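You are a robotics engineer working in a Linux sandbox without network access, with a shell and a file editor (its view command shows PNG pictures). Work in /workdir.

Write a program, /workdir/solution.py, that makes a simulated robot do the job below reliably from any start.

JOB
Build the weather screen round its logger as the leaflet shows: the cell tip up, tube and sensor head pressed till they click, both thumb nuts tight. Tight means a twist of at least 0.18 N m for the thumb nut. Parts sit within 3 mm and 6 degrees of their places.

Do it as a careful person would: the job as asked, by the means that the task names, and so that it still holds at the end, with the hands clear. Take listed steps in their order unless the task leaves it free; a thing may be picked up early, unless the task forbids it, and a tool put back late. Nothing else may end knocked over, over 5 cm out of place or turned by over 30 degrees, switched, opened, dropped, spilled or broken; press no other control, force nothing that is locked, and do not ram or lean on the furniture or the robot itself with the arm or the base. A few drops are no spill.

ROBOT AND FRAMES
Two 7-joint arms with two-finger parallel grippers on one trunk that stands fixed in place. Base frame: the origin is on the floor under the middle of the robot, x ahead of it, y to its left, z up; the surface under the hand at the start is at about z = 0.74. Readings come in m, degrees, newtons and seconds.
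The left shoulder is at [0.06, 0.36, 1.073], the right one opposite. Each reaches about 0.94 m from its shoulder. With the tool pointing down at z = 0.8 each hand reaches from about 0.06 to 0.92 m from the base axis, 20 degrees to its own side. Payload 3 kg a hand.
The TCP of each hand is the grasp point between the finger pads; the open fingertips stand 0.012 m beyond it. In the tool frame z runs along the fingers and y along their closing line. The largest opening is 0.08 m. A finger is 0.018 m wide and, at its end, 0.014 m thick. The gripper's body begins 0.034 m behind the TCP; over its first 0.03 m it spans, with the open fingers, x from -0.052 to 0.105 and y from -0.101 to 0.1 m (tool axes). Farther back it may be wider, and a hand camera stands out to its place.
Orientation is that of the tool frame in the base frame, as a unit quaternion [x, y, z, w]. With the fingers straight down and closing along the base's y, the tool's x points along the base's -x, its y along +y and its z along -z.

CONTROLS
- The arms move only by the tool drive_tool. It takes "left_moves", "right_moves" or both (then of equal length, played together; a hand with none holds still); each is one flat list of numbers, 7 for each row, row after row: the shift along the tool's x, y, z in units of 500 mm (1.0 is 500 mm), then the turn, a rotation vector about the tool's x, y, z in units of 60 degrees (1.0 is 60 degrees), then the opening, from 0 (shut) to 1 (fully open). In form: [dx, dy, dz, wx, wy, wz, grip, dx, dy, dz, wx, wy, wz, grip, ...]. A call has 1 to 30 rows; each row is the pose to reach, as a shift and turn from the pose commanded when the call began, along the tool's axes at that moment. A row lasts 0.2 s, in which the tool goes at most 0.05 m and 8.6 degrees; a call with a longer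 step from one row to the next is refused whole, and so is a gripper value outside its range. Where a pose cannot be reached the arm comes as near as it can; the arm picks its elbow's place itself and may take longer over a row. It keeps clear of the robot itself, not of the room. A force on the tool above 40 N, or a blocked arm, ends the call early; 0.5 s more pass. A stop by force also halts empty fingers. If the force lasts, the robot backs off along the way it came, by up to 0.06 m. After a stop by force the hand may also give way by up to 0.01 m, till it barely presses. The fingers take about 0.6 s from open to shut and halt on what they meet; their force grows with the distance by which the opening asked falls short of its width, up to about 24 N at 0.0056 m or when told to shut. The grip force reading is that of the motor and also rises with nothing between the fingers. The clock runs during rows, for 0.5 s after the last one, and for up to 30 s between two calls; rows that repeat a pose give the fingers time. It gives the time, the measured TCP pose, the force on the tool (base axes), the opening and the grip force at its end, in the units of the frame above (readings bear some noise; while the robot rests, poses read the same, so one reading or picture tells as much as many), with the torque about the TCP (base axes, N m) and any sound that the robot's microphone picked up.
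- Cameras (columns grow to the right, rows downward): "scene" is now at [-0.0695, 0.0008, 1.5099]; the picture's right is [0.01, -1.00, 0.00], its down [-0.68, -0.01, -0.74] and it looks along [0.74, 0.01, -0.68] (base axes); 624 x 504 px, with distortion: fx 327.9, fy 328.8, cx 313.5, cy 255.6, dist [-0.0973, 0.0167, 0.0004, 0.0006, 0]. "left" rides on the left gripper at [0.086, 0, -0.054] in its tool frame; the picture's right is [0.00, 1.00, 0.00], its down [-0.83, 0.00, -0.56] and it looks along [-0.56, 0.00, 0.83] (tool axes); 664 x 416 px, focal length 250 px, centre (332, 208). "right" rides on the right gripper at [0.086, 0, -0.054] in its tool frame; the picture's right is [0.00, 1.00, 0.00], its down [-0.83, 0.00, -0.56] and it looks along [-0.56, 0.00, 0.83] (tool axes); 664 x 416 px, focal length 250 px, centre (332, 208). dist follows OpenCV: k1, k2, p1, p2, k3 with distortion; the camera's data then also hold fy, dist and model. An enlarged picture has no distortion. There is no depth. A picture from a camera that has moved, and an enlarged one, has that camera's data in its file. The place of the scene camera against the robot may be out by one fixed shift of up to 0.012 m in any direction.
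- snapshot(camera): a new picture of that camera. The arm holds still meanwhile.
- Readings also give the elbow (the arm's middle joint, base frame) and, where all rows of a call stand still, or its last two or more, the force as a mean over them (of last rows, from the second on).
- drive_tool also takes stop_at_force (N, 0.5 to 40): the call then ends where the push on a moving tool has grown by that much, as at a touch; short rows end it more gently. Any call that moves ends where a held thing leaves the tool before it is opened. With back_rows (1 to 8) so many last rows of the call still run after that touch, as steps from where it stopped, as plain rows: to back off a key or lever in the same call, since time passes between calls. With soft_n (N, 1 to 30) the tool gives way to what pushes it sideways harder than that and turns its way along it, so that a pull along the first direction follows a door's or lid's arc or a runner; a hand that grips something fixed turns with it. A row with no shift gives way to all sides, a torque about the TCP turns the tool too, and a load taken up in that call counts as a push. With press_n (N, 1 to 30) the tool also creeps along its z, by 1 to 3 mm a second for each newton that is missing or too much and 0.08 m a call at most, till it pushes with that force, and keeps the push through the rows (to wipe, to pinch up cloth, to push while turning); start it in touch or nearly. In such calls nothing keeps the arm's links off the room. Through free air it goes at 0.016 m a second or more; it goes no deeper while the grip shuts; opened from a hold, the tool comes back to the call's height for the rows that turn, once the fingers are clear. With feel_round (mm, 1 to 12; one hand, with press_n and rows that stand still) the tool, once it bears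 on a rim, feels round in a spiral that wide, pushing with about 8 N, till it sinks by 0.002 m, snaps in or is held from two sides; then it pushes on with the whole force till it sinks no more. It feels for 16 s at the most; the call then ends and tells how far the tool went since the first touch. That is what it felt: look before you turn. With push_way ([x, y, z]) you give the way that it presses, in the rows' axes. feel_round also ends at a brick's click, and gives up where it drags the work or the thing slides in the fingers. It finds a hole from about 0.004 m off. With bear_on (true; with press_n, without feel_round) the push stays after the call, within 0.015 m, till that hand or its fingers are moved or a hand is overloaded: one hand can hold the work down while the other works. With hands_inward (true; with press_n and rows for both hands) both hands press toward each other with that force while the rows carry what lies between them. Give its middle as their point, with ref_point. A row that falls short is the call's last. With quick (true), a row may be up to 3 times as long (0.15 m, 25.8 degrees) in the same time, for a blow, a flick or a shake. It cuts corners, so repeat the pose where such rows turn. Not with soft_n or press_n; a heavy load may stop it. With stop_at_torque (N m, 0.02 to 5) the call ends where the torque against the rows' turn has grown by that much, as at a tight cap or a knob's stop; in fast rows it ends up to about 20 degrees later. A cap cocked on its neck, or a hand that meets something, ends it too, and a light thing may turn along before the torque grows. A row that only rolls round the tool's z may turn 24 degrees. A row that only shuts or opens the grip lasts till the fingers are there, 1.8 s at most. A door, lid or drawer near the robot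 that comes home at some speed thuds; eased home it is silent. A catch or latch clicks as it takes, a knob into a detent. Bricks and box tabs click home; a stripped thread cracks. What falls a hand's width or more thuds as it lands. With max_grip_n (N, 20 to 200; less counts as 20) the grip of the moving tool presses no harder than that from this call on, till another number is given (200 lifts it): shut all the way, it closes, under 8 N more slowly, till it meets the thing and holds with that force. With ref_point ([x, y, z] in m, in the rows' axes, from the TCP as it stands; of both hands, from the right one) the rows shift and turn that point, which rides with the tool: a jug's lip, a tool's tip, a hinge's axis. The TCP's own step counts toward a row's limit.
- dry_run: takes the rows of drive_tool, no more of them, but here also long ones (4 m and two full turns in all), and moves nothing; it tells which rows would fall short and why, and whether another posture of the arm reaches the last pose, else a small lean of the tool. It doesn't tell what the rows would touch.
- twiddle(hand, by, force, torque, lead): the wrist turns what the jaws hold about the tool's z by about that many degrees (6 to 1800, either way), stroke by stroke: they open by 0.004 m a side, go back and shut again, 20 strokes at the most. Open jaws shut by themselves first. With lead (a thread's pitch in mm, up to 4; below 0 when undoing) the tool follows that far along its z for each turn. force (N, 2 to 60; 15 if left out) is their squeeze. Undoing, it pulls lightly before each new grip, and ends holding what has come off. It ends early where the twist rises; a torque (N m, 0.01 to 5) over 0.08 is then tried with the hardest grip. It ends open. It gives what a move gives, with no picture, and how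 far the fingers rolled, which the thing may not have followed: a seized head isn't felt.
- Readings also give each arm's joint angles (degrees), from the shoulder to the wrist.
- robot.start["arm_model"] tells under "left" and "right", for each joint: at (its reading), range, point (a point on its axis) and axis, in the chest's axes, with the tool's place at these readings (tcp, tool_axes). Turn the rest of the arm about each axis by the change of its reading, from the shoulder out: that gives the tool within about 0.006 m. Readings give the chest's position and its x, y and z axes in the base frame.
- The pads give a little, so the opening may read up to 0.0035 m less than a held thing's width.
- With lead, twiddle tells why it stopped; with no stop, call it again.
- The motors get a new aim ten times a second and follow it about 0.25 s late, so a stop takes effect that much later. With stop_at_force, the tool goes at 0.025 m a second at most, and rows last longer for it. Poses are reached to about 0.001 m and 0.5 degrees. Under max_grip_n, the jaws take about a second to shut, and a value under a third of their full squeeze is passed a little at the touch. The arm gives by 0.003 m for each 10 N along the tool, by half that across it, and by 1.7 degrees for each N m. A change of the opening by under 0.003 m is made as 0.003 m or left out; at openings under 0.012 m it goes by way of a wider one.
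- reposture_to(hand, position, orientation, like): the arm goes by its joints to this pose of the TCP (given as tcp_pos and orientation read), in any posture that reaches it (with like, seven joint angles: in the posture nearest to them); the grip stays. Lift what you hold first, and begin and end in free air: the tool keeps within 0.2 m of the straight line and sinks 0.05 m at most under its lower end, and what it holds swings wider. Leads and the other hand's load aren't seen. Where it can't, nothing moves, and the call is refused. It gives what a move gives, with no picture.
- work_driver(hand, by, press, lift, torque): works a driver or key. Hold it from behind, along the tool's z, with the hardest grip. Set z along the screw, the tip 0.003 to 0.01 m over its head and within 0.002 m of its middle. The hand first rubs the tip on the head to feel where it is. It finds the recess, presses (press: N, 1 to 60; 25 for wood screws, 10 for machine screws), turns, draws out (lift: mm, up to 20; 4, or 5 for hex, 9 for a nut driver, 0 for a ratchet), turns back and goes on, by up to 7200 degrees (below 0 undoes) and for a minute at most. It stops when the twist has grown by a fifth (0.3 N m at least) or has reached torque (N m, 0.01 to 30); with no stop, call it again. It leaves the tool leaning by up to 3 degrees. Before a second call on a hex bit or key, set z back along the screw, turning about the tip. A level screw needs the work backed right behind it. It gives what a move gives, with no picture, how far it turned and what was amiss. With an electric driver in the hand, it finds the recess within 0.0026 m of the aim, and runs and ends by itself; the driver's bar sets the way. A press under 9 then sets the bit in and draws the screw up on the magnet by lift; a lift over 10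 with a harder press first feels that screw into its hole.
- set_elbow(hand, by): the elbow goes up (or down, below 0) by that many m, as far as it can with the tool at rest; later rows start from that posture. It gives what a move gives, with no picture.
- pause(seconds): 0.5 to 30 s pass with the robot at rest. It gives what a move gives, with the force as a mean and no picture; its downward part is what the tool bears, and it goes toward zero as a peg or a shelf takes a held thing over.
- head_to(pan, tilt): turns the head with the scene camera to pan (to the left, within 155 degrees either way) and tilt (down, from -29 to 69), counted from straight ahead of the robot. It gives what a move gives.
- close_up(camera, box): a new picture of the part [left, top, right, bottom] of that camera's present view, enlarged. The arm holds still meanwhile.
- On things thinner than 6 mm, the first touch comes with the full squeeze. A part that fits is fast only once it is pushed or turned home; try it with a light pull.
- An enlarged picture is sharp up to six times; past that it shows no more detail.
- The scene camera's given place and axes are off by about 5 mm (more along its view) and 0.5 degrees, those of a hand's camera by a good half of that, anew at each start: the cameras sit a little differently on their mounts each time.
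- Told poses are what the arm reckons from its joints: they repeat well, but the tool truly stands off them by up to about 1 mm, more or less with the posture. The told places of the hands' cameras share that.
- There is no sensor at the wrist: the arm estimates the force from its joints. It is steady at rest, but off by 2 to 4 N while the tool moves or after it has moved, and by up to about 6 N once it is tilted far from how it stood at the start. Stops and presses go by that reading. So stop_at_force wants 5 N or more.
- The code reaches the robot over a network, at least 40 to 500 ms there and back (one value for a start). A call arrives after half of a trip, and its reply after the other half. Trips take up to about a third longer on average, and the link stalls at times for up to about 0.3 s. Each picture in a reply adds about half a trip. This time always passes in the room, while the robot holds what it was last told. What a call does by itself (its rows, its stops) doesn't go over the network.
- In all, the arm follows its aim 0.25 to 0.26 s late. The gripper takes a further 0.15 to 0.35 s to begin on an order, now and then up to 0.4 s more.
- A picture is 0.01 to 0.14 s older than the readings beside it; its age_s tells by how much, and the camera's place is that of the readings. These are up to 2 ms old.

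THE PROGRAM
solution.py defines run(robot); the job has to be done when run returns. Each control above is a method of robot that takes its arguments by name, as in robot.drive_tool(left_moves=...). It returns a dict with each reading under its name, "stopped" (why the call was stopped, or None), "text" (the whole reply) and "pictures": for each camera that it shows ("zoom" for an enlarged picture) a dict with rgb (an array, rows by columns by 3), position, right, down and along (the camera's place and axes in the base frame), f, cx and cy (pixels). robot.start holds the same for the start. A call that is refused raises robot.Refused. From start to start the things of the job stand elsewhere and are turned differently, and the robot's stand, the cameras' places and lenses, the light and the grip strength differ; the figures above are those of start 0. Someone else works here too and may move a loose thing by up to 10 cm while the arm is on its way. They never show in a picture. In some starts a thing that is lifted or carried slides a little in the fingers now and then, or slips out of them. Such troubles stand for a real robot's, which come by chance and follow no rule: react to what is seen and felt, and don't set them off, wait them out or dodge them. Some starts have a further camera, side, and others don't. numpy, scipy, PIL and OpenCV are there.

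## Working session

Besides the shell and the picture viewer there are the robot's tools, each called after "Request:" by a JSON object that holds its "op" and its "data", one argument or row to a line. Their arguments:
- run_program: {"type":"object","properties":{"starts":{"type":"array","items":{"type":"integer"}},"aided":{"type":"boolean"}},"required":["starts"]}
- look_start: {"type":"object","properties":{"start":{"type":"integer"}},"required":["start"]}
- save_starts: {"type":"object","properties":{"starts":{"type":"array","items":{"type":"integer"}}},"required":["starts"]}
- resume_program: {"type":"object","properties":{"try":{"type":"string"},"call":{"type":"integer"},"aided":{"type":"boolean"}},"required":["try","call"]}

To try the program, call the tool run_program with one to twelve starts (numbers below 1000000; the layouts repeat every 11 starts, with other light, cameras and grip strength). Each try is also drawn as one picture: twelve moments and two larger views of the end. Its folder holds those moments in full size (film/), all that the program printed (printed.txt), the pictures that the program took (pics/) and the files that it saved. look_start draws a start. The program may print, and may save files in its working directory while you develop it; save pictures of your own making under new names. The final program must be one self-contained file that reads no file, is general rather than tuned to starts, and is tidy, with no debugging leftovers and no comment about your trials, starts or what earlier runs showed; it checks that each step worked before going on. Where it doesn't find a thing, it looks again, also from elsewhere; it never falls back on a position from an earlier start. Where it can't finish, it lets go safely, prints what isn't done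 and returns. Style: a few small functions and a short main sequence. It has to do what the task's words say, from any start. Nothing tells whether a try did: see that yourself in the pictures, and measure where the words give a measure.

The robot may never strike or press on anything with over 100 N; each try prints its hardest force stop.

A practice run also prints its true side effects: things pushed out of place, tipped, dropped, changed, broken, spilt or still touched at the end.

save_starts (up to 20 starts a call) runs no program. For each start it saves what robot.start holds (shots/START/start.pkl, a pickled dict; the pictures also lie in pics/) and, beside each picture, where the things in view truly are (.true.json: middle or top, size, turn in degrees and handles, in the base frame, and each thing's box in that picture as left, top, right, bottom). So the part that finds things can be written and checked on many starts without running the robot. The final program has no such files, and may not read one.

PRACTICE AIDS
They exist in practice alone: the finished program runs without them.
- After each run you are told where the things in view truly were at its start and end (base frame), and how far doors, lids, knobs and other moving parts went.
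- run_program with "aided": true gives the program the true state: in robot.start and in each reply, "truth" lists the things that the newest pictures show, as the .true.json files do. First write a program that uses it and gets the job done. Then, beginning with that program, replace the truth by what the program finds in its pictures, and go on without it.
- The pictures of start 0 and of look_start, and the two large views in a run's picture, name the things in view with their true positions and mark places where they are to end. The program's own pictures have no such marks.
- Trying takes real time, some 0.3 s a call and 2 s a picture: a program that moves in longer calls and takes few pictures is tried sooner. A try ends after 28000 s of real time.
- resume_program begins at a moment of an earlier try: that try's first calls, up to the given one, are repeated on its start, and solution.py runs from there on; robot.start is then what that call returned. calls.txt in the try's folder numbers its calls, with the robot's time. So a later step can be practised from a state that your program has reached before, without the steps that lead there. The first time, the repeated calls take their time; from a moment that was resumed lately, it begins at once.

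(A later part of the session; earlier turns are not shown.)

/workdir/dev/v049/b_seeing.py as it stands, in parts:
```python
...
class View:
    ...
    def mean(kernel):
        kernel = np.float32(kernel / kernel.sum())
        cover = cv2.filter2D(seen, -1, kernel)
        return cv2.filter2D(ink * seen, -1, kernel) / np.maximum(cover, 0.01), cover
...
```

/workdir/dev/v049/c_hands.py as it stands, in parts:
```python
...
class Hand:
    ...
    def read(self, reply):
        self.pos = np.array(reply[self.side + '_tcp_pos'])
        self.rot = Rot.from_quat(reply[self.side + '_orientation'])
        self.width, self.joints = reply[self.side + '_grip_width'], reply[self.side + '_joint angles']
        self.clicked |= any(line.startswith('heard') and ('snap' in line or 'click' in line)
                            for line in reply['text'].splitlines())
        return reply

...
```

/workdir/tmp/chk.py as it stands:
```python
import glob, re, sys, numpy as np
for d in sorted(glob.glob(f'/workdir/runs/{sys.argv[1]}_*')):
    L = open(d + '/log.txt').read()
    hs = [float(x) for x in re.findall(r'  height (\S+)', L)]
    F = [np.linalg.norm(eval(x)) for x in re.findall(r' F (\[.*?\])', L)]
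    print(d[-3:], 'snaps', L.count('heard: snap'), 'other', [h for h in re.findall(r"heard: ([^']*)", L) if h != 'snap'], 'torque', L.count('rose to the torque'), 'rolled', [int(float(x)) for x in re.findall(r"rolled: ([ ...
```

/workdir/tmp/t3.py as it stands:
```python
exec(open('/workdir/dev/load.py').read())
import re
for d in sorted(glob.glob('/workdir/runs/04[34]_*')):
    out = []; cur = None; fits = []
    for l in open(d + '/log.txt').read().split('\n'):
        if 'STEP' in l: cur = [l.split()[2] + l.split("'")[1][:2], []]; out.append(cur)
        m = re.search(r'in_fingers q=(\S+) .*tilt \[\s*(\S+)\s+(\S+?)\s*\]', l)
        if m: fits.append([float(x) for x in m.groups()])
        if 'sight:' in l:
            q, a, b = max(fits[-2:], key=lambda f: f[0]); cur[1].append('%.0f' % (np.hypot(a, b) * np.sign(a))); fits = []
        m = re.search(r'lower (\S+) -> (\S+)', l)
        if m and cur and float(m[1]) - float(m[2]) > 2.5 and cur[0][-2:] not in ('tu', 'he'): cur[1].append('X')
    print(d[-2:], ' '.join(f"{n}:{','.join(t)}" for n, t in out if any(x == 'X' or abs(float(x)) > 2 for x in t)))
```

View /workdir/runs/049_start104/film.png

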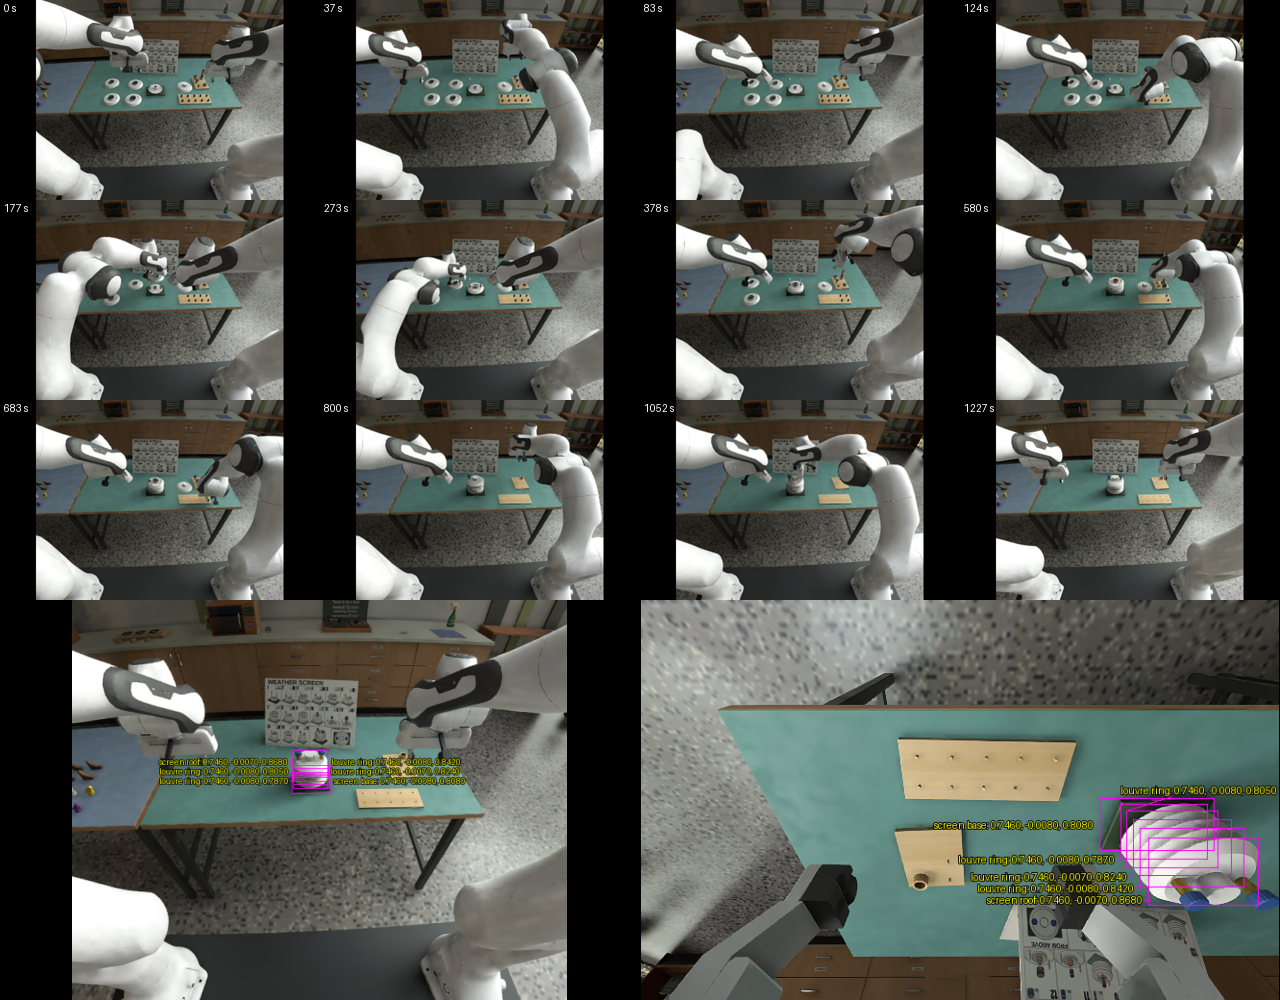

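Request:
{"op": "run_program", "data": {
  "starts": [105,106,107,108,109,110,111,112,113,114,115,116]
}}

```text
start 105: the program ran to its end; ended at 1105 s after 509 calls; force stops 0; side effects: none; picture: runs/050_start105/film.png
truly, at the start (base frame, m): screen base middle [0.788, -0.02, 0.808], turned -79.0 degrees; louvre ring middle [0.667, 0.161, 0.752], turned -81.0 degrees; louvre ring middle [0.666, 0.337, 0.752], turned -98.0 degrees; louvre ring middle [0.845, 0.17, 0.752], turned -70.0 degrees; louvre ring middle [0.826, 0.366, 0.752], turned -83.0 degrees; screen roof middle [0.808, -0.203, 0.759], turned -77.0 degrees; spacer middle [0.607, -0.129, 0.757], turned -88.0 degrees; spacer middle [0.609, -0.179, 0.757], turned -88.0 degrees; spacer middle [0.611, -0.229, 0.757], turned -88.0 degrees; spacer middle [0.613, -0.279, 0.757], turned -88.0 degrees; spacer middle [0.615, -0.329, 0.757], turned -88.0 degrees; spacer middle [0.657, -0.127, 0.757], turned -88.0 degrees; spacer middle [0.659, -0.177, 0.757], turned -88.0 degrees; spacer middle [0.661, -0.227, 0.757], turned -88.0 degrees; spacer middle [0.663, -0.277, 0.757], turned -88.0 degrees; spacer middle [0.665, -0.327, 0.757], turned -88.0 degrees
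truly, at the end (base frame, m): screen base middle [0.788, -0.02, 0.808], turned -79.0 degrees; louvre ring middle [0.788, -0.02, 0.805], turned -79.0 degrees; louvre ring middle [0.788, -0.02, 0.824], turned -78.0 degrees; louvre ring middle [0.788, -0.02, 0.787], turned -79.0 degrees; louvre ring middle [0.788, -0.02, 0.842], turned -78.0 degrees; screen roof middle [0.788, -0.019, 0.868], turned -80.0 degrees; spacer middle [0.779, 0.023, 0.797], turned -77.0 degrees; spacer middle [0.796, -0.062, 0.797], turned -76.0 degrees; spacer middle [0.796, -0.062, 0.816], turned -77.0 degrees; spacer middle [0.779, 0.023, 0.779], turned -78.0 degrees; spacer middle [0.796, -0.061, 0.779], turned -78.0 degrees; spacer middle [0.78, 0.023, 0.816], turned -73.0 degrees; spacer middle [0.78, 0.023, 0.834], turned -78.0 degrees; logger cell middle [0.787, -0.02, 0.863], turned -52.0 degrees; logger tube middle [0.788, -0.02, 0.818], turned -52.0 degrees; sensor head middle [0.788, -0.02, 0.869], turned -68.0 degrees
The weather screen is built.
cpu 47 []

start 106: the program ran to its end; ended at 1108 s after 501 calls; force stops 0; side effects: none; picture: runs/050_start106/film.png
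truly, at the start (base frame, m): screen base middle [0.746, -0.009, 0.808], turned -84.0 degrees; louvre ring middle [0.675, 0.17, 0.752], turned -82.0 degrees; louvre ring middle [0.688, 0.368, 0.752], turned -90.0 degrees; louvre ring middle [0.845, 0.17, 0.752], turned -70.0 degrees; louvre ring middle [0.851, 0.389, 0.752], turned -76.0 degrees; screen roof middle [0.859, -0.219, 0.759], turned -81.0 degrees; spacer middle [0.656, -0.149, 0.757], turned -97.0 degrees; spacer middle [0.651, -0.199, 0.757], turned -97.0 degrees; spacer middle [0.645, -0.249, 0.757], turned -97.0 degrees; spacer middle [0.639, -0.298, 0.757], turned -97.0 degrees; spacer middle [0.634, -0.348, 0.757], turned -97.0 degrees; spacer middle [0.706, -0.155, 0.757], turned -97.0 degrees; spacer middle [0.7, -0.205, 0.757], turned -97.0 degrees; spacer middle [0.695, -0.254, 0.757], turned -97.0 degrees; spacer middle [0.689, -0.304, 0.757], turned -97.0 degrees; spacer middle [0.683, -0.354, 0.757], turned -97.0 degrees
truly, at the end (base frame, m): screen base middle [0.745, -0.009, 0.808], turned -83.0 degrees; louvre ring middle [0.745, -0.01, 0.787], turned -83.0 degrees; louvre ring middle [0.745, -0.01, 0.824], turned -83.0 degrees; louvre ring middle [0.745, -0.01, 0.805], turned -83.0 degrees; louvre ring middle [0.745, -0.009, 0.842], turned -84.0 degrees; screen roof middle [0.745, -0.008, 0.868], turned -84.0 degrees; spacer middle [0.75, -0.051, 0.779], turned -82.0 degrees; spacer middle [0.75, -0.052, 0.797], turned -85.0 degrees; spacer middle [0.75, -0.052, 0.816], turned -82.0 degrees; spacer middle [0.75, -0.051, 0.834], turned -83.0 degrees; spacer middle [0.75, -0.051, 0.853], turned -87.0 degrees; spacer middle [0.74, 0.033, 0.779], turned -98.0 degrees; spacer middle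 [0.74, 0.034, 0.797], turned -76.0 degrees; spacer middle [0.741, 0.034, 0.816], turned -84.0 degrees; spacer middle [0.74, 0.034, 0.834], turned -86.0 degrees; spacer middle [0.74, 0.034, 0.853], turned -87.0 degrees
The weather screen is built.
cpu 44 []

start 107: the program ran to its end; ended at 1064 s after 492 calls; force stops 0; side effects: none; picture: runs/050_start107/film.png
truly, at the start (base frame, m): screen base middle [0.743, -0.029, 0.808], turned -89.0 degrees; louvre ring middle [0.645, 0.143, 0.752], turned -78.0 degrees; louvre ring middle [0.689, 0.346, 0.752], turned -91.0 degrees; louvre ring middle [0.84, 0.16, 0.752], turned -90.0 degrees; louvre ring middle [0.912, 0.319, 0.752], turned -80.0 degrees; screen roof middle [0.818, -0.226, 0.759], turned -60.0 degrees; spacer middle [0.627, -0.169, 0.757], turned -91.0 degrees; spacer middle [0.626, -0.219, 0.757], turned -91.0 degrees; spacer middle [0.626, -0.269, 0.757], turned -91.0 degrees; spacer middle [0.625, -0.319, 0.757], turned -91.0 degrees; spacer middle [0.625, -0.369, 0.757], turned -91.0 degrees; spacer middle [0.677, -0.17, 0.757], turned -91.0 degrees; spacer middle [0.676, -0.22, 0.757], turned -91.0 degrees; spacer middle [0.676, -0.27, 0.757], turned -91.0 degrees; spacer middle [0.675, -0.32, 0.757], turned -91.0 degrees; spacer middle [0.675, -0.37, 0.757], turned -91.0 degrees
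truly, at the end (base frame, m): screen base middle [0.742, -0.029, 0.808], turned -89.0 degrees; louvre ring middle [0.743, -0.029, 0.787], turned -89.0 degrees; louvre ring middle [0.743, -0.029, 0.824], turned -90.0 degrees; louvre ring middle [0.743, -0.028, 0.805], turned -89.0 degrees; louvre ring middle [0.743, -0.029, 0.842], turned -89.0 degrees; screen roof middle [0.743, -0.028, 0.868], turned -89.0 degrees; spacer middle [0.743, -0.072, 0.779], turned -88.0 degrees; spacer middle [0.744, -0.072, 0.797], turned -89.0 degrees; spacer middle [0.743, -0.072, 0.816], turned -89.0 degrees; spacer middle [0.742, 0.014, 0.779], turned -90.0 degrees; spacer middle [0.742, 0.014, 0.797], turned -90.0 degrees; spacer middle [0.742, 0.014, 0.816], turned -85.0 degrees; logger cell middle [0.742, -0.029, 0.863], turned -103.0 degrees; thumb nut middle [0.742, 0.014, 0.882], turned -148.0 degrees; thumb nut middle [0.743, -0.072, 0.882], turned -148.0 degrees; spacer board middle [0.651, -0.27, 0.747], turned -91.0 degrees
The weather screen is built.
cpu 42 []

start 108: the program ran to its end; ended at 1160 s after 491 calls; force stops 0; side effects: none; picture: runs/050_start108/film.png
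truly, at the start (base frame, m): screen base middle [0.754, -0.026, 0.808], turned -102.0 degrees; louvre ring middle [0.671, 0.172, 0.752], turned -92.0 degrees; louvre ring middle [0.656, 0.35, 0.752], turned -105.0 degrees; louvre ring middle [0.839, 0.171, 0.752], turned -69.0 degrees; louvre ring middle [0.85, 0.378, 0.752], turned -101.0 degrees; screen roof middle [0.913, -0.172, 0.759], turned -89.0 degrees; spacer middle [0.646, -0.201, 0.757], turned -100.0 degrees; spacer middle [0.638, -0.25, 0.757], turned -100.0 degrees; spacer middle [0.629, -0.299, 0.757], turned -100.0 degrees; spacer middle [0.621, -0.349, 0.757], turned -100.0 degrees; spacer middle [0.613, -0.398, 0.757], turned -100.0 degrees; spacer middle [0.695, -0.209, 0.757], turned -100.0 degrees; spacer middle [0.687, -0.258, 0.757], turned -100.0 degrees; spacer middle [0.679, -0.308, 0.757], turned -100.0 degrees; spacer middle [0.67, -0.357, 0.757], turned -100.0 degrees; spacer middle [0.662, -0.406, 0.757], turned -100.0 degrees
truly, at the end (base frame, m): screen base middle [0.754, -0.026, 0.808], turned -102.0 degrees; louvre ring middle [0.754, -0.026, 0.805], turned -102.0 degrees; louvre ring middle [0.754, -0.026, 0.824], turned -103.0 degrees; louvre ring middle [0.754, -0.026, 0.787], turned -102.0 degrees; louvre ring middle [0.754, -0.026, 0.842], turned -103.0 degrees; screen roof middle [0.754, -0.025, 0.868], turned -102.0 degrees; spacer middle [0.745, -0.068, 0.779], turned -114.0 degrees; spacer middle [0.745, -0.068, 0.797], turned -111.0 degrees; spacer middle [0.763, 0.016, 0.779], turned -111.0 degrees; spacer middle [0.763, 0.016, 0.797], turned -111.0 degrees; thumb nut middle [0.763, 0.016, 0.882], turned -113.0 degrees; thumb nut middle [0.745, -0.068, 0.882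], turned -116.0 degrees; spacer board middle [0.654, -0.305, 0.747], turned -100.0 degrees; logger board middle [0.832, -0.425, 0.753], turned -77.0 degrees
The weather screen is built.
cpu 39 []

start 109: the program ran to its end; ended at 1078 s after 508 calls; force stops 0; side effects: none; picture: runs/050_start109/film.png
truly, at the start (base frame, m): screen base middle [0.742, -0.019, 0.808], turned -92.0 degrees; louvre ring middle [0.647, 0.152, 0.752], turned -85.0 degrees; louvre ring middle [0.668, 0.37, 0.752], turned -120.0 degrees; louvre ring middle [0.828, 0.156, 0.752], turned -74.0 degrees; louvre ring middle [0.855, 0.376, 0.752], turned -91.0 degrees; screen roof middle [0.88, -0.247, 0.759], turned -100.0 degrees; spacer middle [0.658, -0.186, 0.757], turned -98.0 degrees; spacer middle [0.651, -0.235, 0.757], turned -98.0 degrees; spacer middle [0.644, -0.285, 0.757], turned -98.0 degrees; spacer middle [0.637, -0.334, 0.757], turned -98.0 degrees; spacer middle [0.63, -0.384, 0.757], turned -98.0 degrees; spacer middle [0.707, -0.193, 0.757], turned -98.0 degrees; spacer middle [0.7, -0.242, 0.757], turned -98.0 degrees; spacer middle [0.693, -0.292, 0.757], turned -98.0 degrees; spacer middle [0.686, -0.341, 0.757], turned -98.0 degrees; spacer middle [0.679, -0.391, 0.757], turned -98.0 degrees
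truly, at the end (base frame, m): screen base middle [0.742, -0.019, 0.808], turned -92.0 degrees; louvre ring middle [0.742, -0.018, 0.787], turned -92.0 degrees; louvre ring middle [0.742, -0.019, 0.824], turned -92.0 degrees; louvre ring middle [0.742, -0.019, 0.805], turned -91.0 degrees; louvre ring middle [0.742, -0.019, 0.842], turned -92.0 degrees; screen roof middle [0.742, -0.018, 0.868], turned -92.0 degrees; spacer middle [0.741, -0.062, 0.779], turned -99.0 degrees; spacer middle [0.741, -0.062, 0.797], turned -97.0 degrees; spacer middle [0.74, -0.062, 0.816], turned -97.0 degrees; spacer middle [0.743, 0.024, 0.779], turned -98.0 degrees; spacer middle [0.743, 0.024, 0.797], turned -89.0 degrees; spacer middle [0.743, 0.024, 0.816], turned -99.0 degrees; spacer middle [0.743, 0.024, 0.834], turned -100.0 degrees; logger cell middle [0.742, -0.019, 0.863], turned -92.0 degrees; logger tube middle [0.742, -0.019, 0.818], turned -91.0 degrees; sensor head middle [0.742, -0.019, 0.869], turned -92.0 degrees
The weather screen is built.
cpu 43 []

start 110: the program ran to its end; ended at 1255 s after 516 calls; force stops 0; side effects: none; picture: runs/050_start110/film.png
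truly, at the start (base frame, m): screen base middle [0.764, -0.023, 0.808], turned -74.0 degrees; louvre ring middle [0.648, 0.175, 0.752], turned -85.0 degrees; louvre ring middle [0.671, 0.38, 0.752], turned -109.0 degrees; louvre ring middle [0.82, 0.162, 0.752], turned -72.0 degrees; louvre ring middle [0.86, 0.354, 0.752], turned -105.0 degrees; screen roof middle [0.806, -0.226, 0.759], turned -79.0 degrees; spacer middle [0.603, -0.176, 0.757], turned -87.0 degrees; spacer middle [0.606, -0.226, 0.757], turned -87.0 degrees; spacer middle [0.61, -0.276, 0.757], turned -87.0 degrees; spacer middle [0.613, -0.326, 0.757], turned -87.0 degrees; spacer middle [0.616, -0.375, 0.757], turned -87.0 degrees; spacer middle [0.653, -0.173, 0.757], turned -87.0 degrees; spacer middle [0.656, -0.223, 0.757], turned -87.0 degrees; spacer middle [0.659, -0.273, 0.757], turned -87.0 degrees; spacer middle [0.662, -0.323, 0.757], turned -87.0 degrees; spacer middle [0.665, -0.372, 0.757], turned -87.0 degrees
truly, at the end (base frame, m): screen base middle [0.763, -0.023, 0.808], turned -74.0 degrees; louvre ring middle [0.764, -0.023, 0.805], turned -74.0 degrees; louvre ring middle [0.764, -0.023, 0.842], turned -74.0 degrees; louvre ring middle [0.764, -0.023, 0.787], turned -74.0 degrees; louvre ring middle [0.764, -0.023, 0.824], turned -74.0 degrees; screen roof middle [0.764, -0.022, 0.868], turned -74.0 degrees; spacer middle [0.776, -0.064, 0.779], turned -74.0 degrees; spacer middle [0.775, -0.064, 0.797], turned -72.0 degrees; spacer middle [0.775, -0.064, 0.816], turned -83.0 degrees; spacer middle [0.776, -0.064, 0.834], turned -70.0 degrees; spacer middle [0.775, -0.063, 0.853], turned -72.0 degrees; spacer middle [0.751, 0.019, 0.779], turned -73.0 degrees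; spacer middle [0.751, 0.019, 0.797], turned -81.0 degrees; spacer middle [0.751, 0.019, 0.816], turned -80.0 degrees; spacer middle [0.752, 0.019, 0.834], turned -70.0 degrees; spacer middle [0.752, 0.019, 0.853], turned -70.0 degrees
The weather screen is built.
cpu 45 []

start 111: the program ran to its end; ended at 1073 s after 502 calls; force stops 0; side effects: none; picture: runs/050_start111/film.png
truly, at the start (base frame, m): screen base middle [0.779, -0.007, 0.808], turned -94.0 degrees; louvre ring middle [0.675, 0.17, 0.752], turned -82.0 degrees; louvre ring middle [0.659, 0.364, 0.752], turned -94.0 degrees; louvre ring middle [0.866, 0.174, 0.752], turned -73.0 degrees; louvre ring middle [0.826, 0.351, 0.752], turned -78.0 degrees; screen roof middle [0.807, -0.198, 0.759], turned -79.0 degrees; spacer middle [0.634, -0.134, 0.757], turned -94.0 degrees; spacer middle [0.63, -0.184, 0.757], turned -94.0 degrees; spacer middle [0.626, -0.234, 0.757], turned -94.0 degrees; spacer middle [0.622, -0.283, 0.757], turned -94.0 degrees; spacer middle [0.618, -0.333, 0.757], turned -94.0 degrees; spacer middle [0.683, -0.138, 0.757], turned -94.0 degrees; spacer middle [0.68, -0.188, 0.757], turned -94.0 degrees; spacer middle [0.676, -0.237, 0.757], turned -94.0 degrees; spacer middle [0.672, -0.287, 0.757], turned -94.0 degrees; spacer middle [0.668, -0.337, 0.757], turned -94.0 degrees
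truly, at the end (base frame, m): screen base middle [0.778, -0.007, 0.808], turned -94.0 degrees; louvre ring middle [0.778, -0.006, 0.805], turned -94.0 degrees; louvre ring middle [0.779, -0.007, 0.842], turned -94.0 degrees; louvre ring middle [0.778, -0.006, 0.787], turned -94.0 degrees; louvre ring middle [0.778, -0.007, 0.824], turned -94.0 degrees; screen roof middle [0.778, -0.006, 0.868], turned -93.0 degrees; spacer middle [0.776, -0.05, 0.779], turned -98.0 degrees; spacer middle [0.775, -0.049, 0.797], turned -97.0 degrees; spacer middle [0.776, -0.049, 0.816], turned -97.0 degrees; spacer middle [0.776, -0.049, 0.834], turned -98.0 degrees; spacer middle [0.775, -0.049, 0.853], turned -98.0 degrees; spacer middle [0.78, 0.037, 0.779], turned -96.0 degrees; spacer middle [0.781, 0.036, 0.797], turned -98.0 degrees; spacer middle [0.781, 0.036, 0.816], turned -98.0 degrees; spacer middle [0.781, 0.037, 0.834], turned -98.0 degrees; spacer middle [0.781, 0.037, 0.853], turned -97.0 degrees
The weather screen is built.
cpu 45 []

start 112: the program ran to its end; ended at 1115 s after 486 calls; force stops 0; side effects: none; picture: runs/050_start112/film.png
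truly, at the start (base frame, m): screen base middle [0.745, -0.023, 0.808], turned -98.0 degrees; louvre ring middle [0.665, 0.161, 0.752], turned -89.0 degrees; louvre ring middle [0.676, 0.346, 0.752], turned -96.0 degrees; louvre ring middle [0.896, 0.171, 0.752], turned -69.0 degrees; louvre ring middle [0.854, 0.384, 0.752], turned -100.0 degrees; screen roof middle [0.85, -0.205, 0.759], turned -106.0 degrees; spacer middle [0.603, -0.189, 0.757], turned -89.0 degrees; spacer middle [0.604, -0.239, 0.757], turned -89.0 degrees; spacer middle [0.605, -0.289, 0.757], turned -89.0 degrees; spacer middle [0.606, -0.339, 0.757], turned -89.0 degrees; spacer middle [0.607, -0.389, 0.757], turned -89.0 degrees; spacer middle [0.653, -0.188, 0.757], turned -89.0 degrees; spacer middle [0.654, -0.238, 0.757], turned -89.0 degrees; spacer middle [0.655, -0.288, 0.757], turned -89.0 degrees; spacer middle [0.656, -0.338, 0.757], turned -89.0 degrees; spacer middle [0.657, -0.388, 0.757], turned -89.0 degrees
truly, at the end (base frame, m): screen base middle [0.745, -0.023, 0.808], turned -99.0 degrees; louvre ring middle [0.745, -0.023, 0.787], turned -99.0 degrees; louvre ring middle [0.745, -0.024, 0.824], turned -98.0 degrees; louvre ring middle [0.745, -0.023, 0.805], turned -98.0 degrees; louvre ring middle [0.745, -0.023, 0.842], turned -98.0 degrees; screen roof middle [0.746, -0.022, 0.868], turned -99.0 degrees; spacer middle [0.738, -0.065, 0.779], turned -98.0 degrees; spacer middle [0.739, -0.066, 0.797], turned -98.0 degrees; spacer middle [0.739, -0.066, 0.816], turned -99.0 degrees; spacer middle [0.739, -0.066, 0.834], turned -98.0 degrees; spacer middle [0.751, 0.019, 0.779], turned -97.0 degrees; spacer middle [0.752, 0.019, 0.797], turned -98.0 degrees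; spacer middle [0.752, 0.02, 0.816], turned -98.0 degrees; spacer middle [0.752, 0.02, 0.834], turned -98.0 degrees; spacer middle [0.752, 0.019, 0.853], turned -98.0 degrees; logger cell middle [0.745, -0.023, 0.863], turned -91.0 degrees
The weather screen is built.
cpu 40 []

start 113: the program ran to its end; ended at 1189 s after 491 calls; force stops 0; side effects: none; picture: runs/050_start113/film.png
truly, at the start (base frame, m): screen base middle [0.77, -0.018, 0.808], turned -96.0 degrees; louvre ring middle [0.649, 0.16, 0.752], turned -82.0 degrees; louvre ring middle [0.669, 0.331, 0.752], turned -102.0 degrees; louvre ring middle [0.839, 0.166, 0.752], turned -78.0 degrees; louvre ring middle [0.856, 0.366, 0.752], turned -94.0 degrees; screen roof middle [0.848, -0.204, 0.759], turned -90.0 degrees; spacer middle [0.643, -0.163, 0.757], turned -100.0 degrees; spacer middle [0.634, -0.213, 0.757], turned -100.0 degrees; spacer middle [0.625, -0.262, 0.757], turned -100.0 degrees; spacer middle [0.616, -0.311, 0.757], turned -100.0 degrees; spacer middle [0.607, -0.36, 0.757], turned -100.0 degrees; spacer middle [0.693, -0.172, 0.757], turned -100.0 degrees; spacer middle [0.683, -0.222, 0.757], turned -100.0 degrees; spacer middle [0.674, -0.271, 0.757], turned -100.0 degrees; spacer middle [0.665, -0.32, 0.757], turned -100.0 degrees; spacer middle [0.656, -0.369, 0.757], turned -100.0 degrees
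truly, at the end (base frame, m): screen base middle [0.77, -0.018, 0.808], turned -97.0 degrees; louvre ring middle [0.771, -0.018, 0.805], turned -97.0 degrees; louvre ring middle [0.77, -0.017, 0.824], turned -97.0 degrees; louvre ring middle [0.771, -0.017, 0.787], turned -97.0 degrees; louvre ring middle [0.771, -0.018, 0.842], turned -97.0 degrees; screen roof middle [0.771, -0.018, 0.868], turned -97.0 degrees; spacer middle [0.765, -0.06, 0.779], turned -106.0 degrees; spacer middle [0.765, -0.061, 0.797], turned -106.0 degrees; spacer middle [0.776, 0.025, 0.779], turned -107.0 degrees; spacer middle [0.775, 0.025, 0.797], turned -107.0 degrees; thumb nut middle [0.775, 0.025, 0.882], turned -155.0 degrees; thumb nut middle [0.765, -0.061, 0.882], turned -154.0 degrees; spacer board middle [0.65, -0.266, 0.747], turned -100.0 degrees; logger board middle [0.847, -0.42, 0.753], turned -117.0 degrees
The weather screen is built.
cpu 40 []

start 114: the program ran to its end; ended at 1058 s after 484 calls; force stops 0; side effects: none; picture: runs/050_start114/film.png
truly, at the start (base frame, m): screen base middle [0.744, -0.013, 0.808], turned -79.0 degrees; louvre ring middle [0.648, 0.179, 0.752], turned -88.0 degrees; louvre ring middle [0.669, 0.364, 0.752], turned -122.0 degrees; louvre ring middle [0.835, 0.158, 0.752], turned -89.0 degrees; louvre ring middle [0.878, 0.33, 0.752], turned -103.0 degrees; screen roof middle [0.846, -0.205, 0.759], turned -105.0 degrees; spacer middle [0.625, -0.188, 0.757], turned -85.0 degrees; spacer middle [0.629, -0.238, 0.757], turned -85.0 degrees; spacer middle [0.634, -0.288, 0.757], turned -85.0 degrees; spacer middle [0.638, -0.338, 0.757], turned -85.0 degrees; spacer middle [0.643, -0.387, 0.757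], turned -85.0 degrees; spacer middle [0.675, -0.184, 0.757], turned -85.0 degrees; spacer middle [0.679, -0.234, 0.757], turned -85.0 degrees; spacer middle [0.684, -0.283, 0.757], turned -85.0 degrees; spacer middle [0.688, -0.333, 0.757], turned -85.0 degrees; spacer middle [0.693, -0.383, 0.757], turned -85.0 degrees
truly, at the end (base frame, m): screen base middle [0.744, -0.013, 0.808], turned -79.0 degrees; louvre ring middle [0.744, -0.012, 0.805], turned -79.0 degrees; louvre ring middle [0.744, -0.012, 0.842], turned -79.0 degrees; louvre ring middle [0.744, -0.012, 0.787], turned -79.0 degrees; louvre ring middle [0.743, -0.013, 0.824], turned -79.0 degrees; screen roof middle [0.744, -0.012, 0.868], turned -80.0 degrees; spacer middle [0.752, -0.055, 0.779], turned -76.0 degrees; spacer middle [0.752, -0.055, 0.797], turned -76.0 degrees; spacer middle [0.752, -0.055, 0.816], turned -76.0 degrees; spacer middle [0.752, -0.055, 0.834], turned -76.0 degrees; spacer middle [0.752, -0.055, 0.853], turned -74.0 degrees; spacer middle [0.736, 0.03, 0.779], turned -66.0 degrees; spacer middle [0.736, 0.03, 0.797], turned -99.0 degrees; spacer middle [0.736, 0.029, 0.816], turned -75.0 degrees; spacer middle [0.736, 0.029, 0.834], turned -76.0 degrees; spacer middle [0.735, 0.03, 0.853], turned -76.0 degrees
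The weather screen is built.
cpu 41 []

start 115: the program ran to its end; ended at 1121 s after 493 calls; force stops 0; side effects: none; picture: runs/050_start115/film.png
truly, at the start (base frame, m): screen base middle [0.746, -0.009, 0.808], turned -89.0 degrees; louvre ring middle [0.658, 0.167, 0.752], turned -76.0 degrees; louvre ring middle [0.673, 0.339, 0.752], turned -93.0 degrees; louvre ring middle [0.84, 0.164, 0.752], turned -75.0 degrees; louvre ring middle [0.869, 0.375, 0.752], turned -79.0 degrees; screen roof middle [0.791, -0.255, 0.759], turned -90.0 degrees; spacer middle [0.617, -0.209, 0.757], turned -91.0 degrees; spacer middle [0.616, -0.259, 0.757], turned -91.0 degrees; spacer middle [0.615, -0.309, 0.757], turned -91.0 degrees; spacer middle [0.614, -0.359, 0.757], turned -91.0 degrees; spacer middle [0.613, -0.409, 0.757], turned -91.0 degrees; spacer middle [0.667, -0.21, 0.757], turned -91.0 degrees; spacer middle [0.666, -0.26, 0.757], turned -91.0 degrees; spacer middle [0.665, -0.31, 0.757], turned -91.0 degrees; spacer middle [0.664, -0.36, 0.757], turned -91.0 degrees; spacer middle [0.663, -0.41, 0.757], turned -91.0 degrees
truly, at the end (base frame, m): screen base middle [0.746, -0.008, 0.808], turned -89.0 degrees; louvre ring middle [0.746, -0.008, 0.787], turned -90.0 degrees; louvre ring middle [0.746, -0.008, 0.824], turned -89.0 degrees; louvre ring middle [0.746, -0.008, 0.805], turned -89.0 degrees; louvre ring middle [0.746, -0.008, 0.842], turned -90.0 degrees; screen roof middle [0.746, -0.008, 0.868], turned -89.0 degrees; spacer middle [0.746, -0.052, 0.779], turned -90.0 degrees; spacer middle [0.746, -0.051, 0.797], turned -90.0 degrees; spacer middle [0.746, -0.051, 0.816], turned -90.0 degrees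; spacer middle [0.746, -0.051, 0.834], turned -90.0 degrees; spacer middle [0.745, 0.034, 0.779], turned -91.0 degrees; spacer middle [0.746, 0.034, 0.797], turned -90.0 degrees; spacer middle [0.745, 0.034, 0.816], turned -91.0 degrees; spacer middle [0.745, 0.034, 0.834], turned -90.0 degrees; spacer middle [0.746, 0.034, 0.853], turned -90.0 degrees; logger cell middle [0.746, -0.008, 0.863], turned -86.0 degrees
The weather screen is built.
cpu 40 []

start 116: the program ran to its end; ended at 1098 s after 503 calls; force stops 0; side effects: none; picture: runs/050_start116/film.png
truly, at the start (base frame, m): screen base middle [0.788, -0.019, 0.808], turned -79.0 degrees; louvre ring middle [0.667, 0.161, 0.752], turned -80.0 degrees; louvre ring middle [0.666, 0.337, 0.752], turned -98.0 degrees; louvre ring middle [0.845, 0.17, 0.752], turned -70.0 degrees; louvre ring middle [0.826, 0.366, 0.752], turned -83.0 degrees; screen roof middle [0.809, -0.203, 0.759], turned -77.0 degrees; spacer middle [0.607, -0.129, 0.757], turned -88.0 degrees; spacer middle [0.609, -0.179, 0.757], turned -88.0 degrees; spacer middle [0.611, -0.229, 0.757], turned -88.0 degrees; spacer middle [0.613, -0.279, 0.757], turned -88.0 degrees; spacer middle [0.615, -0.329, 0.757], turned -88.0 degrees; spacer middle [0.657, -0.127, 0.757], turned -88.0 degrees; spacer middle [0.659, -0.177, 0.757], turned -88.0 degrees; spacer middle [0.661, -0.227, 0.757], turned -88.0 degrees; spacer middle [0.663, -0.277, 0.757], turned -88.0 degrees; spacer middle [0.665, -0.327, 0.757], turned -88.0 degrees
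truly, at the end (base frame, m): screen base middle [0.788, -0.019, 0.808], turned -79.0 degrees; louvre ring middle [0.788, -0.018, 0.805], turned -79.0 degrees; louvre ring middle [0.789, -0.018, 0.824], turned -79.0 degrees; louvre ring middle [0.788, -0.019, 0.787], turned -78.0 degrees; louvre ring middle [0.788, -0.019, 0.842], turned -79.0 degrees; screen roof middle [0.789, -0.018, 0.868], turned -79.0 degrees; spacer middle [0.78, 0.024, 0.797], turned -77.0 degrees; spacer middle [0.797, -0.06, 0.797], turned -75.0 degrees; spacer middle [0.796, -0.06, 0.816], turned -76.0 degrees; spacer middle [0.796, -0.061, 0.834], turned -81.0 degrees; spacer middle [0.78, 0.023, 0.779], turned -27.0 degrees; spacer middle [0.797, -0.061, 0.779], turned -77.0 degrees; spacer middle [0.78, 0.023, 0.816], turned -78.0 degrees; spacer middle [0.78, 0.024, 0.834], turned -77.0 degrees; spacer middle [0.78, 0.024, 0.853], turned -76.0 degrees; logger cell middle [0.788, -0.019, 0.863], turned -50.0 degrees
The weather screen is built.
cpu 44 []
```

```bash
cd /workdir; python tmp/chk.py 050; grep -h calibrated runs/050_*/log.txt | cut -c1-110; sed -i "s/04\[34\]/050/; s/runs\/0[0-9][0-9]/runs\/050/" tmp/t3.py; cat tmp/t3.py | head -20; python tmp/t3.py | tail -20
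```

```text
105 snaps 2 other [] torque 2 rolled [254, 231] 10 heights -0.9..0.6 F 28 presses 2
106 snaps 2 other [] torque 2 rolled [265, 250] 10 heights -0.7..1.4 F 29 presses 2
107 snaps 2 other [] torque 2 rolled [255, 242] 10 heights -0.4..0.5 F 31 presses 2
108 snaps 2 other [] torque 2 rolled [254, 242] 10 heights -0.5..0.6 F 28 presses 2
109 snaps 2 other [] torque 2 rolled [255, 242] 10 heights -1.0..0.5 F 31 presses 3
110 snaps 2 other [] torque 2 rolled [281, 294] 10 heights -0.7..0.3 F 30 presses 2
111 snaps 2 other [] torque 2 rolled [280, 242] 10 heights -0.8..0.7 F 30 presses 2
112 snaps 2 other [] torque 2 rolled [255, 242] 10 heights -0.5..0.7 F 31 presses 2
113 snaps 2 other [] torque 2 rolled [255, 242] 10 heights -0.9..0.8 F 31 presses 2
114 snaps 2 other [] torque 2 rolled [264, 242] 10 heights -0.9..0.6 F 29 presses 2
115 snaps 2 other [] torque 2 rolled [276, 242] 10 heights -0.5..0.6 F 31 presses 3
116 snaps 2 other [] torque 2 rolled [254, 231] 10 heights -0.7..0.6 F 29 presses 3
  23.1 calibrated right [ 0.6  0.2 -8.1 -1.4  0.7 -1.1] base [787.3 -19.7 739.6] tilt [0. 0.] yaw -79.0 [ 0.8 
  55.7 calibrated left [ 1.1  0.2 -3.3 -1.8 -0.5  2.5] base [787.7 -20.7 740.2] tilt [0. 0.] yaw -78.9 [-1.8  
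  24.4 calibrated right [ -1.   -1.5 -10.7   0.    1.    1.9] base [745.6  -8.6 739.9] tilt [0. 0.] yaw -83.4 
  58.2 calibrated left [-0.2 -0.2 -0.1 -2.8  5.2  5.3] base [745.3 -10.7 740.7] tilt [0. 0.] yaw -83.5 [ 0.2  
  22.3 calibrated right [ 0.6 -1.3 -6.9  0.8  2.8 -1.2] base [742.5 -28.9 740.1] tilt [0. 0.] yaw -89.1 [-3.4 
  54.5 calibrated left [ 1.8 -1.  -9.9 -5.2 -1.5 -3.7] base [743.4 -28.7 739.8] tilt [0. 0.] yaw -89.1 [-2.2  
  25.8 calibrated right [ 2.4 -2.1 -6.7  1.9  1.6 -0.1] base [754.5 -26.3 740.4] tilt [0. 0.] yaw -101.7 [-0. 
  61.0 calibrated left [-2.4  0.2  3.7  0.1 -4.8  2.8] base [754.1 -26.3 740.3] tilt [0. 0.] yaw -101.9 [ 0.4 
  21.9 calibrated right [-1.2 -0.6 -8.2 -1.9 -1.5 -2.6] base [742.7 -18.7 740.2] tilt [0. 0.] yaw -91.9 [-6.5 
  54.1 calibrated left [ 1.7  0.4 -6.8 -4.9 -1.3  0.4] base [742.8 -18.2 739.5] tilt [0. 0.] yaw -91.7 [-0.5  
  28.2 calibrated right [ 0.4 -0.3  1.8 -2.6  1.3  0.9] base [763.5 -22.6 740.3] tilt [0. 0.] yaw -74.3 [-5.  
  65.8 calibrated left [-0.7 -2.9 -6.6  0.7  3.4  1.1] base [763.3 -24.1 740.4] tilt [0. 0.] yaw -74.4 [ 2.5  
  22.5 calibrated right [-0.8  1.1 -2.7 -3.3  3.7 -0.7] base [779.9  -7.3 740.4] tilt [0. 0.] yaw -94.1 [ 1.3 
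  53.7 calibrated left [ 2.6  0.4 -2.1 -0.2  1.4 -0.2] base [777.9  -8.2 739.9] tilt [0. 0.] yaw -94.0 [ 2.2  
  23.9 calibrated right [ 0.2  0.1 -1.2  0.4  3.1  0.1] base [745.2 -22.9 740.2] tilt [0. 0.] yaw -97.8 [-6.5 
  58.2 calibrated left [ 1.5 -0.1 -0.2 -2.7 -1.   0. ] base [746.1 -23.5 740.1] tilt [0. 0.] yaw -98.1 [-6.2  
  27.1 calibrated right [ 2.5 -0.2 -3.9 -1.   0.4 -2.1] base [769.  -17.4 740. ] tilt [0. 0.] yaw -96.3 [-0.6 
  64.5 calibrated left [ 0.5  1.8 -2.3 -5.5 -2.2 -1.1] base [769.8 -18.4 739.9] tilt [0. 0.] yaw -96.5 [-2.2  
  21.6 calibrated right [ 0.4 -1.7 -3.6 -0.7  0.7  2.9] base [743.7 -11.7 740.5] tilt [0. 0.] yaw -78.7 [-3.7 
  53.4 calibrated left [-0.5 -2.  -4.1 -2.8  0.   0.1] base [744.  -13.1 740.5] tilt [0. 0.] yaw -78.9 [-0.1  
  23.1 calibrated right [-1.8 -1.2 -2.9  1.3 -4.5 -2.3] base [746.1  -8.1 740.4] tilt [0. 0.] yaw -89.5 [-3.9 
  57.6 calibrated left [-2.2 -1.4 -3.9  0.4 -3.1  2.3] base [745.3  -8.7 740.2] tilt [0. 0.] yaw -89.5 [-5.8  
  23.4 calibrated right [ 0.4  0.5 -5.4 -4.5  4.1  4.1] base [788.5 -18.9 740.1] tilt [0. 0.] yaw -78.8 [-4.9 
  55.9 calibrated left [-1.6  0.1  2.3 -2.  -6.   1.5] base [788.4 -19.6 740.7] tilt [0. 0.] yaw -79.0 [-5.6  
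exec(open('/workdir/dev/load.py').read())
import re
for d in sorted(glob.glob('/workdir/runs/050_*')):
    out = []; cur = None; fits = []
    for l in open(d + '/log.txt').read().split('\n'):
        if 'STEP' in l: cur = [l.split()[2] + l.split("'")[1][:2], []]; out.append(cur)
        m = re.search(r'in_fingers q=(\S+) .*tilt \[\s*(\S+)\s+(\S+?)\s*\]', l)
        if m: fits.append([float(x) for x in m.groups()])
        if 'sight:' in l:
            q, a, b = max(fits[-2:], key=lambda f: f[0]); cur[1].append('%.0f' % (np.hypot(a, b) * np.sign(a))); fits = []
        m = re.search(r'lower (\S+) -> (\S+)', l)
        if m and cur and float(m[1]) - float(m[2]) > 2.5 and cur[0][-2:] not in ('tu', 'he'): cur[1].append('X')
    print(d[-2:], ' '.join(f"{n}:{','.join(t)}" for n, t in out if any(x == 'X' or abs(float(x)) > 2 for x in t)))
05 1sp:-3 2ri:-0,X,0 11ri:0,X,-0
06 8ri:0,X,-1 13ce:3
07 5ri:-0,X,-1,X
08 11ri:-0,X,-0
09 5ri:0,X,-3,0 18nu:-1,X,-0,X
10 3sp:-1,X,1 5ri:-0,X,-6,-0 17ro:-0,X,0
11 17ro:-1,X,-0
12 13ce:3
13 13ce:3
14 
15 5ri:0,X,-0,X
16 11ri:-1,X,-1,X 17ro:0,X,-2
```

```bash
cd /workdir; python - <<'EOF'
import re, glob, numpy as np
for g in '04[34]', '039', '050':
    M = [[float(x) for x in m.split()] for f in glob.glob(f'runs/{g}_*/log.txt') for m in re.findall(r'calibrated \w+ \[(.*?)\]', open(f).read())]
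    print(g, len(M), np.mean(M, 0).round(1), np.std(M, 0).round(1))
EOF
sed "s/runs\/050/runs\/04[34]/" tmp/t3.py > tmp/t3b.py; python tmp/t3b.py; cat tmp/cal4.py | head -40
```

```text
04[34] 28 [-0.2  0.  -2.  -1.5  0.5  0.1] [1.6 2.1 2.9 3.6 3.3 3. ]
039 22 [-0.5 -0.1 -1.9 -0.9 -0.2  0.3] [1.8 1.3 2.7 4.9 3.4 3.7]
050 24 [ 0.2 -0.5 -3.8 -1.6  0.1  0.4] [1.4 1.1 3.7 2.1 2.9 2.1]
79 2ri:-1,X,-1 17ro:-1,0,0,X,0
80 13ce:3
81 11ri:-0,X,2
82 17ro:-1,X,0
83 
84 2ri:-3,0
85 4sp:-1,X,1,X
86 13ce:3 17ro:0,X,0
87 13ce:3,-0
88 
89 5ri:-1,X,-1
90 
91 
92 13ce:3
__name__ = 'x'; exec(open('/workdir/tmp/cal.py').read())
def sighting(view, base):
    base = search([view], base, steps_over(x=(16, 1), y=(16, 1), rz=(1, 1)), 1, axes=view.frame)
    base, _ = refine([view], base, [3, 3, 5, 1, 1, 1], axes=view.frame)
    return refine([view], base, [3, 3, 3, 1, 1, 2])
def calibrate4(views, base, fits, prior):
    slack = np.array([(2.5, 2.5, 3.5, 0.4, 0.4, 0.4), (20, 20, 20, 0, 0, 10)]) * np.repeat([MM, DEG], 3)
    marks = lattice([ROD_X, -ROD_X], [0], [DISC_TOP, ROD_TOP])
    seen = [(fit.world(marks) - view.eye) @ view.axes for view, (fit, _) in zip(views, fits)]
    def errors(x):
        mount, step = x.reshape(2, 6) * slack
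        trial, rows = base.moved(step), [x]
        for view, points in zip(views, seen):
            view.remount(mount)
            rows += list(((trial.world(marks) - view.eye) @ view.axes - points) / (np.array([1.2, 1.2, 2.4]) * MM))
        return np.concatenate(rows + [prior * tempered(trial.pos[2:] - TABLE, 1.5 * MM)])
    r = least_squares(errors, np.zeros(12)); mount, step = r.x.reshape(2, 6) * slack
    for v in views: v.remount(np.zeros(6))
    return mount, base.moved(step), np.sqrt(np.mean(r.fun[12:] ** 2))
res = []
for name, first, r, l in pickle.load(open('/workdir/tmp/cal.pkl', 'rb')):
    base = unpack(first); row = []
    for es in r, l:
        views = [mk(e) for e in es]; fits = [sighting(v, base) for v in views]
        (m0, b0, e0), (m, b, e) = (calibrate4(views, base, fits, p) for p in (0, 2))
        mo, bo, qo = calibrate(views, base); base = b
        row.append([min(q for _, q in fits), e, bo.pos[2] * 1000 - 740, b0.pos[2] * 1000 - 740, b.pos[2] * 1000 - 740, *(b.pos - bo.pos)[:2] * 1000, b.yaw - bo.yaw, *m[:3] * 1000, *m[3:] / DEG, *(m - mo)[:3] * 1000, *(m - mo)[3:] / DEG])
    res += row
    if name in ('59', '98', '104', '57'): print(name, *np.round(row, 2).tolist(), sep='\n  ')
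np.set_printoptions(precision=2); res = np.array(res)
print('qmin err zold z0 z dx dy dyaw | mount | mount - old')
for f in np.mean, np.std, np.min, np.max: print(f(res, 0))
```

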